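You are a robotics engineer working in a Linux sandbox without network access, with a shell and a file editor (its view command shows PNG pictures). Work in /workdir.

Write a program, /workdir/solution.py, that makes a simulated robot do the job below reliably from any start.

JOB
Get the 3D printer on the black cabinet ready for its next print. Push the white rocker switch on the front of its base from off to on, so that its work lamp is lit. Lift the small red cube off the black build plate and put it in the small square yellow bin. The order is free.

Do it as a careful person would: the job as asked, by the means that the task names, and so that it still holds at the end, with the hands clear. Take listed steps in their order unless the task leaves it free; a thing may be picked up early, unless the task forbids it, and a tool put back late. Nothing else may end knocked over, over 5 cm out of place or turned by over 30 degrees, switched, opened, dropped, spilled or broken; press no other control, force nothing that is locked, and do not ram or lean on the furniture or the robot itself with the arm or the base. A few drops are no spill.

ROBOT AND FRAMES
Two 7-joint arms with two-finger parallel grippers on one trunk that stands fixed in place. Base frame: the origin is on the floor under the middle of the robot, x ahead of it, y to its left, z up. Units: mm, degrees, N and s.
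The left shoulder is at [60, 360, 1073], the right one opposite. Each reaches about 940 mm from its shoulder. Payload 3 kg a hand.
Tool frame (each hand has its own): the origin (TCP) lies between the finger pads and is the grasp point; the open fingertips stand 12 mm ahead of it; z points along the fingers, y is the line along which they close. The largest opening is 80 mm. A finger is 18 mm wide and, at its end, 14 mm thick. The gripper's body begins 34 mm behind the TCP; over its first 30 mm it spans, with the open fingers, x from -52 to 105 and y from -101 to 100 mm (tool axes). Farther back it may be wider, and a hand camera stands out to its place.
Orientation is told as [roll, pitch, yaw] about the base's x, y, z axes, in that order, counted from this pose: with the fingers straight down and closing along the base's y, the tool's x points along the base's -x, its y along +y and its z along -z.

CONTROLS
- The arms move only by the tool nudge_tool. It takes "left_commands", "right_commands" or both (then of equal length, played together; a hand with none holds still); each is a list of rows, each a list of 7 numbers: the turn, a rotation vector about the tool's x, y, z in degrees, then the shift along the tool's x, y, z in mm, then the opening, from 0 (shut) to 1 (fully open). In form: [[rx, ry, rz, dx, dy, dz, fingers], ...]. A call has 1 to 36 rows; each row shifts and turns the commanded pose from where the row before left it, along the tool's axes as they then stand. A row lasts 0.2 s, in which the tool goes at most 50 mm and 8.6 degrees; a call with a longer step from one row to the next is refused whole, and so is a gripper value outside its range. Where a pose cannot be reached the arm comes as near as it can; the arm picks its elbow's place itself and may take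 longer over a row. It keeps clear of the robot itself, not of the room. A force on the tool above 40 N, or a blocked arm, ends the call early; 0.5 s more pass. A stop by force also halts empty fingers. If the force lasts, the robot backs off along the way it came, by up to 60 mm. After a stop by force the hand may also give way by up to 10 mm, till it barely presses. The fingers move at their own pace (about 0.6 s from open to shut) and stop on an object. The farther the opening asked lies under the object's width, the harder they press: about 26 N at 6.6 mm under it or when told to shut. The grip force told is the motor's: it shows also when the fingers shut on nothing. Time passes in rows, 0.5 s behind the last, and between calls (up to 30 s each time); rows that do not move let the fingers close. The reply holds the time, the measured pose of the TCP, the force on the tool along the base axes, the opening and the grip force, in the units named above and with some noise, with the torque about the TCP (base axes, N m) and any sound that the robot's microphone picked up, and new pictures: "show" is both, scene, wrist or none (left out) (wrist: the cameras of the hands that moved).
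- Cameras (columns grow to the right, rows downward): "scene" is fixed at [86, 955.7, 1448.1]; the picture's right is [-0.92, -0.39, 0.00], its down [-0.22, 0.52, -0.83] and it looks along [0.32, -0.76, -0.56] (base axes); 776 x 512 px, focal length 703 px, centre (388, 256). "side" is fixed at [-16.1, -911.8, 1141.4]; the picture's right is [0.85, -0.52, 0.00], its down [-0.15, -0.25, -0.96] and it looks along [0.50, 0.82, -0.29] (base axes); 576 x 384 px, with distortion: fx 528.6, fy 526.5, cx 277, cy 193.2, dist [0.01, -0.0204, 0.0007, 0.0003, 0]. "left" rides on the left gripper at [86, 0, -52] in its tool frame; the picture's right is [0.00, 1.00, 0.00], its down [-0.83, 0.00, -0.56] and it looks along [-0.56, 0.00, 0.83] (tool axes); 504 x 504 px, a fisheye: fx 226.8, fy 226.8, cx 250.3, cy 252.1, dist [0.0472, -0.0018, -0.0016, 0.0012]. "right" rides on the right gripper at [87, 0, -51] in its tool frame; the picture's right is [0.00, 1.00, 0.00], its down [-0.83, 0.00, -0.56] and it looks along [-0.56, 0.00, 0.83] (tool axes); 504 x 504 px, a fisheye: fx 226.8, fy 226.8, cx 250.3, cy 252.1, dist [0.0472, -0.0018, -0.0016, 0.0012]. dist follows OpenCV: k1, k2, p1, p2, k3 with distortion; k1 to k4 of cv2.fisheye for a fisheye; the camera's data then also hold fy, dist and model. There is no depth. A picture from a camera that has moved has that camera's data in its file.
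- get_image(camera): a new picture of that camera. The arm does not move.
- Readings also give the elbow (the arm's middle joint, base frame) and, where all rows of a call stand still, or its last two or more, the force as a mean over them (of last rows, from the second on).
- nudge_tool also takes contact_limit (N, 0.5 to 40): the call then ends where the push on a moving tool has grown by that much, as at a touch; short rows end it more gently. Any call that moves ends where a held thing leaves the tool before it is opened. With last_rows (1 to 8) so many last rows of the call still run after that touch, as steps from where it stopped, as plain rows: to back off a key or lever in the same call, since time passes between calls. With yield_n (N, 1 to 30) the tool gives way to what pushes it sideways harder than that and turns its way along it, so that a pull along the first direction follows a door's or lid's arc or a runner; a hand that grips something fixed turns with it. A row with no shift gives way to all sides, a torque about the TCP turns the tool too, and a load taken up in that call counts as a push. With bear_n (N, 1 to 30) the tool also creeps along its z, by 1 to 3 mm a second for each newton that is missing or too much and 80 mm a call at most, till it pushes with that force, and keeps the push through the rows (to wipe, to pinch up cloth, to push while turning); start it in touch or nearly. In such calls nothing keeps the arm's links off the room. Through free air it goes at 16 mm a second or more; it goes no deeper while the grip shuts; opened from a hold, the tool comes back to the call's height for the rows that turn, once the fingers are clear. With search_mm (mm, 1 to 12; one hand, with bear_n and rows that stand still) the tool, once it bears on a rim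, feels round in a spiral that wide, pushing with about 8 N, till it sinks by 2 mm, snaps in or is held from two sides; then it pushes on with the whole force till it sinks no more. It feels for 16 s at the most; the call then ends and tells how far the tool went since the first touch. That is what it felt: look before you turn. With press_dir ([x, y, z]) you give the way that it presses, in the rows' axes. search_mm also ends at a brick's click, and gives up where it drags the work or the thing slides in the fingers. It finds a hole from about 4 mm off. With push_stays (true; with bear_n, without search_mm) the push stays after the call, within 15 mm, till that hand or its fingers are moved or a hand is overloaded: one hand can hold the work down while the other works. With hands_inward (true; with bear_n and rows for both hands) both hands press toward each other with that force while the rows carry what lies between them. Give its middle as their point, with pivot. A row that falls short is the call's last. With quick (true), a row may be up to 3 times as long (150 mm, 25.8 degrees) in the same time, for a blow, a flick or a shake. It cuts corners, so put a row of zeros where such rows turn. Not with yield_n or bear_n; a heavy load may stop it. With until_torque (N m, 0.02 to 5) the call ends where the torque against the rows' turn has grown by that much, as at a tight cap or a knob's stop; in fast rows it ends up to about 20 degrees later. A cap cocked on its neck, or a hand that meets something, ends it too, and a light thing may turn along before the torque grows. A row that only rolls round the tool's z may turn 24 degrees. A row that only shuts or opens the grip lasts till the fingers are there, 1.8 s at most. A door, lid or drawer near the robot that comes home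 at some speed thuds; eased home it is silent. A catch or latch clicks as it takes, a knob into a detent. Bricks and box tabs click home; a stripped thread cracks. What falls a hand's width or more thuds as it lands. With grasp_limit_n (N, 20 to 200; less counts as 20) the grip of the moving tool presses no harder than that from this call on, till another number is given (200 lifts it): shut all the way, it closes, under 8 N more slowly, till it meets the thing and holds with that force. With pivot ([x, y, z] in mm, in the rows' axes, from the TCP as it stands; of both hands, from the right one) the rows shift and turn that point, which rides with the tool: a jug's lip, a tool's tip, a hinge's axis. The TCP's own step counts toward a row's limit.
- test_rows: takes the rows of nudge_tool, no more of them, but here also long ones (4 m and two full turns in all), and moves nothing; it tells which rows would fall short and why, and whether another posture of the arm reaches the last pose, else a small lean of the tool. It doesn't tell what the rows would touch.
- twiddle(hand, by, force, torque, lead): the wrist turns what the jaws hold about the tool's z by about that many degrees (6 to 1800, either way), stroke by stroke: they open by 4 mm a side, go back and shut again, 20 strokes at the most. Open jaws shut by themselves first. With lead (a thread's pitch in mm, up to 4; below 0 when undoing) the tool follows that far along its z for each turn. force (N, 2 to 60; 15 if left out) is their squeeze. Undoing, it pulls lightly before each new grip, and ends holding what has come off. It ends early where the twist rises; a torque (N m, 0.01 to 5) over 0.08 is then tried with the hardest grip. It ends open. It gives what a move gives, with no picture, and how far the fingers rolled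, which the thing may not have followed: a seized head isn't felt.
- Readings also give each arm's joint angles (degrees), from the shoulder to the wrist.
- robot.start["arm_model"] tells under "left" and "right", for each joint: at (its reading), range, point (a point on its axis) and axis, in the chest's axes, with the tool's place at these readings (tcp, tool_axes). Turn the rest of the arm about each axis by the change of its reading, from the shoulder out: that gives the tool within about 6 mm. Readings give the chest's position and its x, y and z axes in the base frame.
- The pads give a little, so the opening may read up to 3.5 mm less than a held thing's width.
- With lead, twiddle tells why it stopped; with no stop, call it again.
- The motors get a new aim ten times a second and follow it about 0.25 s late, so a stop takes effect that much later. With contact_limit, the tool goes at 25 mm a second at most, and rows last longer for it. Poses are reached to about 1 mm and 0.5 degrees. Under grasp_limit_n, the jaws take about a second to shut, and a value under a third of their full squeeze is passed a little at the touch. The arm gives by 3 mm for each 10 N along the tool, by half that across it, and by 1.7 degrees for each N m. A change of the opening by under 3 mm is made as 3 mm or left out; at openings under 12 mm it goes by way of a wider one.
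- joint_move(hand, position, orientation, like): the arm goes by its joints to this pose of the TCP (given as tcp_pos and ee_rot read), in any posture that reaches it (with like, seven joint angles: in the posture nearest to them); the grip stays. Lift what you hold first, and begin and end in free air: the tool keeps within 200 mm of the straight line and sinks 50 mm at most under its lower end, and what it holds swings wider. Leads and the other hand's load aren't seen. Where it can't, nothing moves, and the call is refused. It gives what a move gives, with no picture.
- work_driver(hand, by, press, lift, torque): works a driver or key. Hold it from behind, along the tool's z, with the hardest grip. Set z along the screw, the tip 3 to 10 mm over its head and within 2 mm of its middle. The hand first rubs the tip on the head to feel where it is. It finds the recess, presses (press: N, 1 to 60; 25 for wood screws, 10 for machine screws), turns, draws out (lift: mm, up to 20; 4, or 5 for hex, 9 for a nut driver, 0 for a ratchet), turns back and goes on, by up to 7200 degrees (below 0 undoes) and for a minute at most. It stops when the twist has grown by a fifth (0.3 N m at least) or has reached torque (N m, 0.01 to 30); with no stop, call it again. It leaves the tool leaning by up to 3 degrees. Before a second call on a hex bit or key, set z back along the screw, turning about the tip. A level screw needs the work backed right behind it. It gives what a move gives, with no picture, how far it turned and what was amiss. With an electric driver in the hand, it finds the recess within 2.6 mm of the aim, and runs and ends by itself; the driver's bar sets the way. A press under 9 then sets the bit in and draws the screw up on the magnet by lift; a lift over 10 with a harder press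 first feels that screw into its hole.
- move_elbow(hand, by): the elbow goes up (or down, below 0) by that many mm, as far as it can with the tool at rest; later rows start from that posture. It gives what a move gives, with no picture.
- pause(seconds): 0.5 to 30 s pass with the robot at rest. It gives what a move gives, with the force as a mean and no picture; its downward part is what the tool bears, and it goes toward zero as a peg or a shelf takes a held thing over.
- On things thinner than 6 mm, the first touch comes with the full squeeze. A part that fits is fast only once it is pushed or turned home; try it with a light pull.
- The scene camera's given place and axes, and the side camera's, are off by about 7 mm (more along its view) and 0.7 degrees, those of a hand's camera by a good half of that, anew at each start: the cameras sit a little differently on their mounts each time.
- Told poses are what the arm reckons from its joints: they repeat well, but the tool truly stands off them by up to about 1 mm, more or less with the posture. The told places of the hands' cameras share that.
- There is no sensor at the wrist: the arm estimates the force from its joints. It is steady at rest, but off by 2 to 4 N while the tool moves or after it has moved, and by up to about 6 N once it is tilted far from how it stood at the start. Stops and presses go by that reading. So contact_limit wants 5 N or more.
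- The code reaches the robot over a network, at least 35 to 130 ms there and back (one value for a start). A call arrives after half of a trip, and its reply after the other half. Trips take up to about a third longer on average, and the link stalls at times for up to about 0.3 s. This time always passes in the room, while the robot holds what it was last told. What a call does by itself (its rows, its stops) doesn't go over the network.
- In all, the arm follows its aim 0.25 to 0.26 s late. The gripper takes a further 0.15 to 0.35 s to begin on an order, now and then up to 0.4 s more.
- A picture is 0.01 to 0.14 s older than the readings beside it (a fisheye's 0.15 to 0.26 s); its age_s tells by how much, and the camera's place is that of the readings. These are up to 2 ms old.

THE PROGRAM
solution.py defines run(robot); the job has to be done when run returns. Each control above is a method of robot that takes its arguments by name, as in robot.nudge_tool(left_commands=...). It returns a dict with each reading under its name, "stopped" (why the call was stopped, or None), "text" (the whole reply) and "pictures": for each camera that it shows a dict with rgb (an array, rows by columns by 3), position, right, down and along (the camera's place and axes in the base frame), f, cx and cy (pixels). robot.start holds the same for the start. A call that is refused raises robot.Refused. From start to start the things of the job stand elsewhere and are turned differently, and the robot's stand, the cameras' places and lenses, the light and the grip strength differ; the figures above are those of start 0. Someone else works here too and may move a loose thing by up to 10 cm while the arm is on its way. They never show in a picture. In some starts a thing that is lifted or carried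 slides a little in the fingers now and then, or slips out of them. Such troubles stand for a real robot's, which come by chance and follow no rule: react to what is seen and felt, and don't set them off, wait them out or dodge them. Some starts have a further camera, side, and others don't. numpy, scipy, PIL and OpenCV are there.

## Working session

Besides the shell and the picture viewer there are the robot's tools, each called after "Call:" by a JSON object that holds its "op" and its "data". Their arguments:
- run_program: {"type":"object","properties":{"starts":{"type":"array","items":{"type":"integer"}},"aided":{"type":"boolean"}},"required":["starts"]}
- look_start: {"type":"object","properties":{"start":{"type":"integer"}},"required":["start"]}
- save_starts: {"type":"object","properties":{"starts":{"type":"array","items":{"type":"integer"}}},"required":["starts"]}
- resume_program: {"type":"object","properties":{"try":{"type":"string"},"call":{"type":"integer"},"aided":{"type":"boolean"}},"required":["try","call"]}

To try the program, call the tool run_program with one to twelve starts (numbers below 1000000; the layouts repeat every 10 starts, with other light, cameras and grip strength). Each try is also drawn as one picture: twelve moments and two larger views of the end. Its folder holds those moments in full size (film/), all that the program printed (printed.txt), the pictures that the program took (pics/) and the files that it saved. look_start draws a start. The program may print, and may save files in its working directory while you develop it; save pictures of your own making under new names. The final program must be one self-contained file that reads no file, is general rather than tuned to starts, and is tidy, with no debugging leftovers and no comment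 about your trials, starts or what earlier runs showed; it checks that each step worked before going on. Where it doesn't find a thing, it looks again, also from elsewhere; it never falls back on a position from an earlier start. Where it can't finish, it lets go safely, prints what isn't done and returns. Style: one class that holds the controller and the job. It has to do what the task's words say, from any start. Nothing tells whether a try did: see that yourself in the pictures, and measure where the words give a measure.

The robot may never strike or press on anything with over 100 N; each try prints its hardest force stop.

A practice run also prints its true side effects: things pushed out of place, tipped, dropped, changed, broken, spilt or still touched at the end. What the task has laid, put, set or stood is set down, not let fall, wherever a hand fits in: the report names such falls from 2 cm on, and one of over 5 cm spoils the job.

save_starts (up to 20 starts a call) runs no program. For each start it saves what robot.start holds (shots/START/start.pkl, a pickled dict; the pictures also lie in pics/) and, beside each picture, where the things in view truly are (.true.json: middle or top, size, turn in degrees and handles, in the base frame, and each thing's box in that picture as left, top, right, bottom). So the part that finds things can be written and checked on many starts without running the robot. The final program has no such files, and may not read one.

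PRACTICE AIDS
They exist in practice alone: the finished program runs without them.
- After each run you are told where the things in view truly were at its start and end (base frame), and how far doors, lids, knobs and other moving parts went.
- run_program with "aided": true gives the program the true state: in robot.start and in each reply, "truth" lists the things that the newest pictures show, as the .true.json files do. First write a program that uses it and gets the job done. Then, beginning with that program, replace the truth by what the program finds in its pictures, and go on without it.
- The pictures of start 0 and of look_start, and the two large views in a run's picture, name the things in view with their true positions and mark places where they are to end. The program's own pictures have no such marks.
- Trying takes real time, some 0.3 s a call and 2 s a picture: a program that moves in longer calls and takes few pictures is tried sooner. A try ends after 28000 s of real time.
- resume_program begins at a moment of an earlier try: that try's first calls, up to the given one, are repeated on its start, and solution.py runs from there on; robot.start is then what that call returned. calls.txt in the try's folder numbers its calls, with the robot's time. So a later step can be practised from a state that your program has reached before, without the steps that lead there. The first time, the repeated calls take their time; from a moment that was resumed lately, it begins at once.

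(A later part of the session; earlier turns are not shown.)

Call:
{"op": "run_program", "data": {"starts": [29,21,22,23,36,37], "aided": true}}

```text
start 29: the program ran to its end; ended at 128 s after 104 calls; force stops 0; side effects: none; picture: runs/022_start29/film.png
truly, at the start (base frame, mm): three-d printer light switch middle [575.0, -150.0, 651.0], turned to -12.0 degrees (shut -12.0, open 12.0); test cube middle [763.0, -20.0, 747.0], turned -90.0 degrees; printed bin middle [574.0, 256.0, 620.0], turned 94.0 degrees; print head middle [716.0, -170.0, 831.0], slid to -0.0 (shut -14.0, open 280.0); print head cable middle [727.0, 25.0, 905.0]; filament feed tube middle [744.0, -302.0, 1018.0]; filament dryer dry button middle [721.0, -397.0, 812.0], slid to -0.0 (shut 0.0, open 3.0); three-d printer print button middle [596.0, -236.0, 665.0], slid to -0.0 (shut 0.0, open 3.0); three-d printer file button middle [596.0, -274.0, 665.0], slid to -0.0 (shut 0.0, open 3.0); three-d printer heat button middle [578.0, -236.0, 649.0], slid to -0.0 (shut 0.0, open 3.0); three-d printer purge button middle [578.0, -274.0, 649.0], slid to -0.0 (shut 0.0, open 3.0); printer gantry middle [787.0, 58.0, 814.0], slid to -0.0 (shut -16.0, open 240.0); masking tape roll middle [533.0, -350.0, 620.0], turned 60.0 degrees; tape scrap middle [476.0, -187.0, 600.0], turned -15.0 degrees; three-d printer power switch middle [650.0, 186.0, 646.0], turned to 12.0 degrees (shut -12.0, open 12.0); three-d printer belt knob middle [491.0, -16.0, 672.0], turned to 135.0 degrees (shut 0.0, open 270.0)
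truly, at the end (base frame, mm): three-d printer light switch middle [577.0, -150.0, 651.0], turned to 12.0 degrees (shut -12.0, open 12.0); test cube middle [575.0, 255.0, 616.0], turned -129.0 degrees; printed bin middle [574.0, 256.0, 620.0], turned 94.0 degrees; soldering mat middle [455.0, -558.0, 763.0], turned -89.0 degrees; filament feed tube middle [744.0, -302.0, 1018.0]; magnetic hook middle [327.0, -430.0, 651.0], turned -90.0 degrees; filament dryer dry button middle [721.0, -397.0, 812.0], slid to -0.0 (shut 0.0, open 3.0); magnetic hook middle [363.0, -386.0, 621.0], turned 180.0 degrees; three-d printer file button middle [596.0, -274.0, 665.0], slid to -0.0 (shut 0.0, open 3.0); print head middle [716.0, -170.0, 831.0], slid to -0.0 (shut -14.0, open 280.0); three-d printer purge button middle [578.0, -274.0, 649.0], slid to -0.0 (shut 0.0, open 3.0); three-d printer print button middle [596.0, -236.0, 665.0], slid to -0.0 (shut 0.0, open 3.0); masking tape roll middle [533.0, -350.0, 620.0], turned 60.0 degrees; three-d printer heat button middle [578.0, -236.0, 649.0], slid to -0.0 (shut 0.0, open 3.0); magnetic hook middle [327.0, -418.0, 596.0], turned -90.0 degrees; tape scrap middle [476.0, -187.0, 600.0], turned -15.0 degrees
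truly, parts that move: three-d printer light switch turns from -12 (shut) to 12 (open) degrees: -12 at the start, -12 to 12 on the way, 12 at the end; print head slides from -14 (shut) to 280 (open) mm: -0 at the start, -0 to -0 on the way, -0 at the end; filament dryer dry button slides from 0 (shut) to 3 (open) mm: -0 at the start, -0 to -0 on the way, -0 at the end; three-d printer print button slides from 0 (shut) to 3 (open) mm: -0 at the start, -0 to -0 on the way, -0 at the end; three-d printer file button slides from 0 (shut) to 3 (open) mm: -0 at the start, -0 to -0 on the way, -0 at the end; three-d printer heat button slides from 0 (shut) to 3 (open) mm: -0 at the start, -0 to -0 on the way, -0 at the end; three-d printer purge button slides from 0 (shut) to 3 (open) mm: -0 at the start, -0 to -0 on the way, -0 at the end; printer gantry slides from -16 (shut) to 240 (open) mm: -0 at the start, -0 to -0 on the way, -0 at the end
Done.

start 21: the program ran to its end; ended at 158 s after 120 calls; force stops 0; side effects: none; picture: runs/022_start21/film.png
truly, at the start (base frame, mm): three-d printer light switch middle [575.0, -100.0, 651.0], turned to -12.0 degrees (shut -12.0, open 12.0); test cube middle [763.0, 30.0, 747.0], turned -90.0 degrees; printed bin middle [584.0, 305.0, 620.0], turned -18.0 degrees; filament feed tube middle [744.0, -252.0, 1018.0]; filament dryer dry button middle [721.0, -347.0, 812.0], slid to -0.0 (shut 0.0, open 3.0); print head middle [716.0, -120.0, 831.0], slid to -0.0 (shut -14.0, open 280.0); filament spool middle [885.0, -362.0, 879.0], turned -172.0 degrees; three-d printer file button middle [596.0, -224.0, 665.0], slid to -0.0 (shut 0.0, open 3.0); three-d printer print button middle [596.0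, -186.0, 665.0], slid to -0.0 (shut 0.0, open 3.0); filament dryer heat dial middle [716.0, -507.0, 812.0], turned to 0.0 degrees (shut 0.0, open 120.0); three-d printer purge button middle [578.0, -224.0, 649.0], slid to -0.0 (shut 0.0, open 3.0); filament spool middle [885.0, -442.0, 879.0], turned -172.0 degrees; three-d printer heat button middle [578.0, -186.0, 649.0], slid to -0.0 (shut 0.0, open 3.0); filament supply tube middle [896.0, -244.0, 753.0]; purge bin middle [725.0, -212.0, 660.0], turned -90.0 degrees; filament dryer lid middle [883.0, -482.0, 940.0], turned to -0.0 degrees (shut 0.0, open 95.0)
truly, at the end (base frame, mm): three-d printer light switch middle [577.0, -100.0, 651.0], turned to 11.9 degrees (shut -12.0, open 12.0); test cube middle [584.0, 304.0, 616.0], turned -150.0 degrees; printed bin middle [585.0, 305.0, 620.0], turned -18.0 degrees; soldering mat middle [455.0, -508.0, 763.0], turned -89.0 degrees; filament feed tube middle [744.0, -252.0, 1018.0]; magnetic hook middle [327.0, -380.0, 651.0], turned -90.0 degrees; filament dryer dry button middle [721.0, -347.0, 812.0], slid to -0.0 (shut 0.0, open 3.0); magnetic hook middle [363.0, -336.0, 621.0], turned 180.0 degrees; three-d printer file button middle [596.0, -224.0, 665.0], slid to -0.0 (shut 0.0, open 3.0); masking tape roll middle [533.0, -300.0, 620.0], turned 60.0 degrees; three-d printer purge button middle [578.0, -224.0, 649.0], slid to -0.0 (shut 0.0, open 3.0); filament dryer heat dial middle [716.0, -507.0, 812.0], turned to 0.0 degrees (shut 0.0, open 120.0); magnetic hook middle [327.0, -368.0, 596.0], turned -90.0 degrees; three-d printer print button middle [596.0, -186.0, 665.0], slid to -0.0 (shut 0.0, open 3.0); print head middle [716.0, -120.0, 831.0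], slid to -0.0 (shut -14.0, open 280.0); three-d printer heat button middle [578.0, -186.0, 649.0], slid to -0.0 (shut 0.0, open 3.0)
truly, parts that move: three-d printer light switch turns from -12 (shut) to 12 (open) degrees: -12 at the start, -12 to 11.9 on the way, 11.9 at the end; filament dryer dry button slides from 0 (shut) to 3 (open) mm: -0 at the start, -0 to -0 on the way, -0 at the end; print head slides from -14 (shut) to 280 (open) mm: -0 at the start, -0 to -0 on the way, -0 at the end; three-d printer file button slides from 0 (shut) to 3 (open) mm: -0 at the start, -0 to -0 on the way, -0 at the end; three-d printer print button slides from 0 (shut) to 3 (open) mm: -0 at the start, -0 to -0 on the way, -0 at the end; filament dryer heat dial turns from 0 (shut) to 120 (open) degrees: 0 at the start, 0 to 0 on the way, 0 at the end; three-d printer purge button slides from 0 (shut) to 3 (open) mm: -0 at the start, -0 to -0 on the way, -0 at the end; three-d printer heat button slides from 0 (shut) to 3 (open) mm: -0 at the start, -0 to -0 on the way, -0 at the end
move_cube: the cube is no longer where it was
Done.

start 22: the program ran to its end; ended at 168 s after 129 calls; force stops 0; side effects: none; picture: runs/022_start22/film.png
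truly, at the start (base frame, mm): three-d printer light switch middle [575.0, -100.0, 651.0], turned to -12.0 degrees (shut -12.0, open 12.0); test cube middle [763.0, 30.0, 747.0], turned -90.0 degrees; printed bin middle [578.0, 340.0, 620.0], turned -114.0 degrees; filament feed tube middle [744.0, -252.0, 1018.0]; filament dryer dry button middle [721.0, -347.0, 812.0], slid to -0.0 (shut 0.0, open 3.0); print head middle [716.0, -120.0, 831.0], slid to -0.0 (shut -14.0, open 280.0); print head cable middle [727.0, 75.0, 905.0]; filament dryer heat dial middle [716.0, -507.0, 812.0], turned to 0.0 degrees (shut 0.0, open 120.0); filament spool middle [885.0, -362.0, 879.0], turned -172.0 degrees; three-d printer file button middle [596.0, -224.0, 665.0], slid to -0.0 (shut 0.0, open 3.0); three-d printer print button middle [596.0, -186.0, 665.0], slid to -0.0 (shut 0.0, open 3.0); three-d printer purge button middle [578.0, -224.0, 649.0], slid to -0.0 (shut 0.0, open 3.0); filament spool middle [885.0, -442.0, 879.0], turned -172.0 degrees; three-d printer heat button middle [578.0, -186.0, 649.0], slid to -0.0 (shut 0.0, open 3.0); printer gantry middle [787.0, 108.0, 814.0], slid to -0.0 (shut -16.0, open 240.0); filament dryer lid middle [883.0, -482.0, 940.0], turned to -0.0 degrees (shut 0.0, open 95.0)
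truly, at the end (base frame, mm): three-d printer light switch middle [577.0, -100.0, 651.0], turned to 12.0 degrees (shut -12.0, open 12.0); test cube middle [579.0, 340.0, 616.0], turned -161.0 degrees; printed bin middle [579.0, 340.0, 620.0], turned -114.0 degrees; soldering mat middle [455.0, -508.0, 763.0], turned -89.0 degrees; filament feed tube middle [744.0, -252.0, 1018.0]; filament dryer dry button middle [721.0, -347.0, 812.0], slid to -0.0 (shut 0.0, open 3.0); magnetic hook middle [363.0, -336.0, 621.0], turned 180.0 degrees; three-d printer file button middle [596.0, -224.0, 665.0], slid to -0.0 (shut 0.0, open 3.0); masking tape roll middle [533.0, -300.0, 620.0], turned 60.0 degrees; three-d printer purge button middle [578.0, -224.0, 649.0], slid to -0.0 (shut 0.0, open 3.0); filament dryer heat dial middle [716.0, -507.0, 812.0], turned to 0.0 degrees (shut 0.0, open 120.0); three-d printer print button middle [596.0, -186.0, 665.0], slid to -0.0 (shut 0.0, open 3.0); print head middle [716.0, -120.0, 831.0], slid to -0.0 (shut -14.0, open 280.0); three-d printer heat button middle [578.0, -186.0, 649.0], slid to -0.0 (shut 0.0, open 3.0); print head cable middle [727.0, 75.0, 905.0]; filament dryer hook latch middle [715.0, -600.0, 842.0], turned to 0.0 degrees (shut 0.0, open 70.0)
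truly, parts that move: three-d printer light switch turns from -12 (shut) to 12 (open) degrees: -12 at the start, -12 to 12 on the way, 12 at the end; filament dryer dry button slides from 0 (shut) to 3 (open) mm: -0 at the start, -0 to -0 on the way, -0 at the end; print head slides from -14 (shut) to 280 (open) mm: -0 at the start, -0 to -0 on the way, -0 at the end; filament dryer heat dial turns from 0 (shut) to 120 (open) degrees: 0 at the start, 0 to 0 on the way, 0 at the end; three-d printer file button slides from 0 (shut) to 3 (open) mm: -0 at the start, -0 to -0 on the way, -0 at the end; three-d printer print button slides from 0 (shut) to 3 (open) mm: -0 at the start, -0 to -0 on the way, -0 at the end; three-d printer purge button slides from 0 (shut) to 3 (open) mm: -0 at the start, -0 to -0 on the way, -0 at the end; three-d printer heat button slides from 0 (shut) to 3 (open) mm: -0 at the start, -0 to -0 on the way, -0 at the end
move_cube: the cube is no longer where it was
Done.

start 23: the program ran to its end; ended at 86 s after 68 calls; force stops 0; side effects: none; picture: runs/022_start23/film.png
truly, at the start (base frame, mm): three-d printer light switch middle [575.0, -200.0, 651.0], turned to -12.0 degrees (shut -12.0, open 12.0); test cube middle [763.0, -70.0, 747.0], turned -90.0 degrees; printed bin middle [520.0, 284.0, 620.0], turned -6.0 degrees; print head middle [716.0, -220.0, 831.0], slid to -0.0 (shut -14.0, open 280.0); print head cable middle [727.0, -25.0, 905.0]; filament feed tube middle [744.0, -352.0, 1018.0]; printer gantry middle [787.0, 8.0, 814.0], slid to -0.0 (shut -16.0, open 240.0); three-d printer print button middle [596.0, -286.0, 665.0], slid to -0.0 (shut 0.0, open 3.0); three-d printer power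 switch middle [650.0, 136.0, 646.0], turned to 12.0 degrees (shut -12.0, open 12.0); three-d printer file button middle [596.0, -324.0, 665.0], slid to -0.0 (shut 0.0, open 3.0); three-d printer heat button middle [578.0, -286.0, 649.0], slid to -0.0 (shut 0.0, open 3.0); filament dryer dry button middle [721.0, -447.0, 812.0], slid to -0.0 (shut 0.0, open 3.0); three-d printer purge button middle [578.0, -324.0, 649.0], slid to -0.0 (shut 0.0, open 3.0); three-d printer belt knob middle [491.0, -66.0, 672.0], turned to 135.0 degrees (shut 0.0, open 270.0); black camera lead middle [734.0, 219.0, 642.0]; orange camera lead middle [733.0, 217.0, 634.0]
truly, at the end (base frame, mm): three-d printer light switch middle [577.0, -200.0, 651.0], turned to 12.0 degrees (shut -12.0, open 12.0); test cube middle [528.0, 276.0, 616.0], turned -139.0 degrees; printed bin middle [520.0, 284.0, 620.0], turned -6.0 degrees; filament feed tube middle [744.0, -352.0, 1018.0]; soldering mat middle [455.0, -608.0, 763.0], turned -89.0 degrees; print head middle [716.0, -220.0, 831.0], slid to -0.0 (shut -14.0, open 280.0); magnetic hook middle [327.0, -480.0, 651.0], turned -90.0 degrees; three-d printer file button middle [596.0, -324.0, 665.0], slid to -0.0 (shut 0.0, open 3.0); filament dryer dry button middle [721.0, -447.0, 812.0], slid to -0.0 (shut 0.0, open 3.0); three-d printer print button middle [596.0, -286.0, 665.0], slid to -0.0 (shut 0.0, open 3.0); three-d printer purge button middle [578.0, -324.0, 649.0], slid to -0.0 (shut 0.0, open 3.0); three-d printer heat button middle [578.0, -286.0, 649.0], slid to -0.0 (shut 0.0, open 3.0); magnetic hook middle [363.0, -436.0, 621.0], turned -180.0 degrees; masking tape roll middle [533.0, -400.0, 620.0], turned 60.0 degrees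; tape scrap middle [476.0, -237.0, 600.0], turned -15.0 degrees; magnetic hook middle [327.0, -468.0, 596.0], turned -90.0 degrees
truly, parts that move: three-d printer light switch turns from -12 (shut) to 12 (open) degrees: -12 at the start, -12 to 12 on the way, 12 at the end; print head slides from -14 (shut) to 280 (open) mm: -0 at the start, -0 to -0 on the way, -0 at the end; printer gantry slides from -16 (shut) to 240 (open) mm: -0 at the start, -0 to -0 on the way, -0 at the end; three-d printer print button slides from 0 (shut) to 3 (open) mm: -0 at the start, -0 to -0 on the way, -0 at the end; three-d printer power switch turns from -12 (shut) to 12 (open) degrees: 12 at the start, 12 to 12 on the way, 12 at the end; three-d printer file button slides from 0 (shut) to 3 (open) mm: -0 at the start, -0 to -0 on the way, -0 at the end; three-d printer heat button slides from 0 (shut) to 3 (open) mm: -0 at the start, -0 to -0 on the way, -0 at the end; filament dryer dry button slides from 0 (shut) to 3 (open) mm: -0 at the start, -0 to -0 on the way, -0 at the end
Done.

start 36: the program ran to its end; ended at 85 s after 65 calls; force stops 0; side effects: none; picture: runs/022_start36/film.png
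truly, at the start (base frame, mm): three-d printer light switch middle [575.0, -200.0, 651.0], turned to -12.0 degrees (shut -12.0, open 12.0); test cube middle [763.0, -70.0, 747.0], turned -90.0 degrees; printed bin middle [605.0, 234.0, 620.0], turned 31.0 degrees; filament feed tube middle [744.0, -352.0, 1018.0]; print head cable middle [727.0, -25.0, 905.0]; print head middle [716.0, -220.0, 831.0], slid to -0.0 (shut -14.0, open 280.0); printer gantry middle [787.0, 8.0, 814.0], slid to -0.0 (shut -16.0, open 240.0); three-d printer power switch middle [650.0, 136.0, 646.0], turned to 12.0 degrees (shut -12.0, open 12.0); filament dryer dry button middle [721.0, -447.0, 812.0], slid to -0.0 (shut 0.0, open 3.0); black camera lead middle [734.0, 219.0, 642.0]; three-d printer belt knob middle [491.0, -66.0, 672.0], turned to 135.0 degrees (shut 0.0, open 270.0); orange camera lead middle [733.0, 217.0, 634.0]; three-d printer print button middle [596.0, -286.0, 665.0], slid to -0.0 (shut 0.0, open 3.0); three-d printer file button middle [596.0, -324.0, 665.0], slid to -0.0 (shut 0.0, open 3.0); three-d printer heat button middle [578.0, -286.0, 649.0], slid to -0.0 (shut 0.0, open 3.0); three-d printer purge button middle [578.0, -324.0, 649.0], slid to -0.0 (shut 0.0, open 3.0)
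truly, at the end (base frame, mm): three-d printer light switch middle [577.0, -200.0, 651.0], turned to 12.0 degrees (shut -12.0, open 12.0); test cube middle [616.0, 232.0, 616.0], turned -110.0 degrees; printed bin middle [606.0, 234.0, 620.0], turned 31.0 degrees; filament feed tube middle [744.0, -352.0, 1018.0]; soldering mat middle [455.0, -608.0, 763.0], turned -89.0 degrees; print head middle [716.0, -220.0, 831.0], slid to -0.0 (shut -14.0, open 280.0); magnetic hook middle [327.0, -480.0, 651.0], turned -90.0 degrees; three-d printer file button middle [596.0, -324.0, 665.0], slid to -0.0 (shut 0.0, open 3.0); filament dryer dry button middle [721.0, -447.0, 812.0], slid to -0.0 (shut 0.0, open 3.0); three-d printer print button middle [596.0, -286.0, 665.0], slid to -0.0 (shut 0.0, open 3.0); three-d printer purge button middle [578.0, -324.0, 649.0], slid to -0.0 (shut 0.0, open 3.0); three-d printer heat button middle [578.0, -286.0, 649.0], slid to -0.0 (shut 0.0, open 3.0); magnetic hook middle [363.0, -436.0, 621.0], turned 180.0 degrees; masking tape roll middle [533.0, -400.0, 620.0], turned 60.0 degrees; tape scrap middle [476.0, -237.0, 600.0], turned -15.0 degrees; magnetic hook middle [327.0, -468.0, 596.0], turned -90.0 degrees
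truly, parts that move: three-d printer light switch turns from -12 (shut) to 12 (open) degrees: -12 at the start, -12 to 12 on the way, 12 at the end; print head slides from -14 (shut) to 280 (open) mm: -0 at the start, -0 to -0 on the way, -0 at the end; printer gantry slides from -16 (shut) to 240 (open) mm: -0 at the start, -0 to -0 on the way, -0 at the end; three-d printer power switch turns from -12 (shut) to 12 (open) degrees: 12 at the start, 12 to 12 on the way, 12 at the end; filament dryer dry button slides from 0 (shut) to 3 (open) mm: -0 at the start, -0 to -0 on the way, -0 at the end; three-d printer belt knob turns from 0 (shut) to 270 (open) degrees: 135 at the start, 135 to 135 on the way, 135 at the end; three-d printer print button slides from 0 (shut) to 3 (open) mm: -0 at the start, -0 to -0 on the way, -0 at the end; three-d printer file button slides from 0 (shut) to 3 (open) mm: -0 at the start, -0 to -0 on the way, -0 at the end
Done.

start 37: the program ran to its end; ended at 81 s after 65 calls; force stops 0; side effects: none; picture: runs/022_start37/film.png
truly, at the start (base frame, mm): three-d printer light switch middle [575.0, -200.0, 651.0], turned to -12.0 degrees (shut -12.0, open 12.0); test cube middle [763.0, -70.0, 747.0], turned -90.0 degrees; printed bin middle [532.0, 250.0, 620.0], turned -143.0 degrees; print head middle [716.0, -220.0, 831.0], slid to -0.0 (shut -14.0, open 280.0); filament feed tube middle [744.0, -352.0, 1018.0]; print head cable middle [727.0, -25.0, 905.0]; three-d printer print button middle [596.0, -286.0, 665.0], slid to -0.0 (shut 0.0, open 3.0); three-d printer belt knob middle [491.0, -66.0, 672.0], turned to 135.0 degrees (shut 0.0, open 270.0); three-d printer heat button middle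 [578.0, -286.0, 649.0], slid to -0.0 (shut 0.0, open 3.0); three-d printer file button middle [596.0, -324.0, 665.0], slid to -0.0 (shut 0.0, open 3.0); three-d printer purge button middle [578.0, -324.0, 649.0], slid to -0.0 (shut 0.0, open 3.0); filament dryer dry button middle [721.0, -447.0, 812.0], slid to -0.0 (shut 0.0, open 3.0); tape scrap middle [476.0, -237.0, 600.0], turned -15.0 degrees; masking tape roll middle [533.0, -400.0, 620.0], turned 60.0 degrees; tape scrap middle [511.0, -89.0, 600.0], turned -65.0 degrees; printer gantry middle [787.0, 8.0, 814.0], slid to -0.0 (shut -16.0, open 240.0)
truly, at the end (base frame, mm): three-d printer light switch middle [577.0, -200.0, 651.0], turned to 12.0 degrees (shut -12.0, open 12.0); test cube middle [543.0, 248.0, 616.0], turned -101.0 degrees; printed bin middle [532.0, 250.0, 620.0], turned -143.0 degrees; filament feed tube middle [744.0, -352.0, 1018.0]; soldering mat middle [455.0, -608.0, 763.0], turned -89.0 degrees; print head middle [716.0, -220.0, 831.0], slid to -0.0 (shut -14.0, open 280.0); three-d printer file button middle [596.0, -324.0, 665.0], slid to -0.0 (shut 0.0, open 3.0); filament dryer dry button middle [721.0, -447.0, 812.0], slid to -0.0 (shut 0.0, open 3.0); three-d printer print button middle [596.0, -286.0, 665.0], slid to -0.0 (shut 0.0, open 3.0); three-d printer purge button middle [578.0, -324.0, 649.0], slid to -0.0 (shut 0.0, open 3.0); three-d printer heat button middle [578.0, -286.0, 649.0], slid to -0.0 (shut 0.0, open 3.0); masking tape roll middle [533.0, -400.0, 620.0], turned 60.0 degrees; tape scrap middle [476.0, -237.0, 600.0], turned -15.0 degrees; three-d printer belt knob middle [491.0, -66.0, 672.0], turned to 135.0 degrees (shut 0.0, open 270.0)
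truly, parts that move: three-d printer light switch turns from -12 (shut) to 12 (open) degrees: -12 at the start, -12 to 12 on the way, 12 at the end; print head slides from -14 (shut) to 280 (open) mm: -0 at the start, -0 to -0 on the way, -0 at the end; three-d printer print button slides from 0 (shut) to 3 (open) mm: -0 at the start, -0 to -0 on the way, -0 at the end; three-d printer belt knob turns from 0 (shut) to 270 (open) degrees: 135 at the start, 135 to 135 on the way, 135 at the end; three-d printer heat button slides from 0 (shut) to 3 (open) mm: -0 at the start, -0 to -0 on the way, -0 at the end; three-d printer file button slides from 0 (shut) to 3 (open) mm: -0 at the start, -0 to -0 on the way, -0 at the end; three-d printer purge button slides from 0 (shut) to 3 (open) mm: -0 at the start, -0 to -0 on the way, -0 at the end; filament dryer dry button slides from 0 (shut) to 3 (open) mm: -0 at the start, -0 to -0 on the way, -0 at the end
Done.
```

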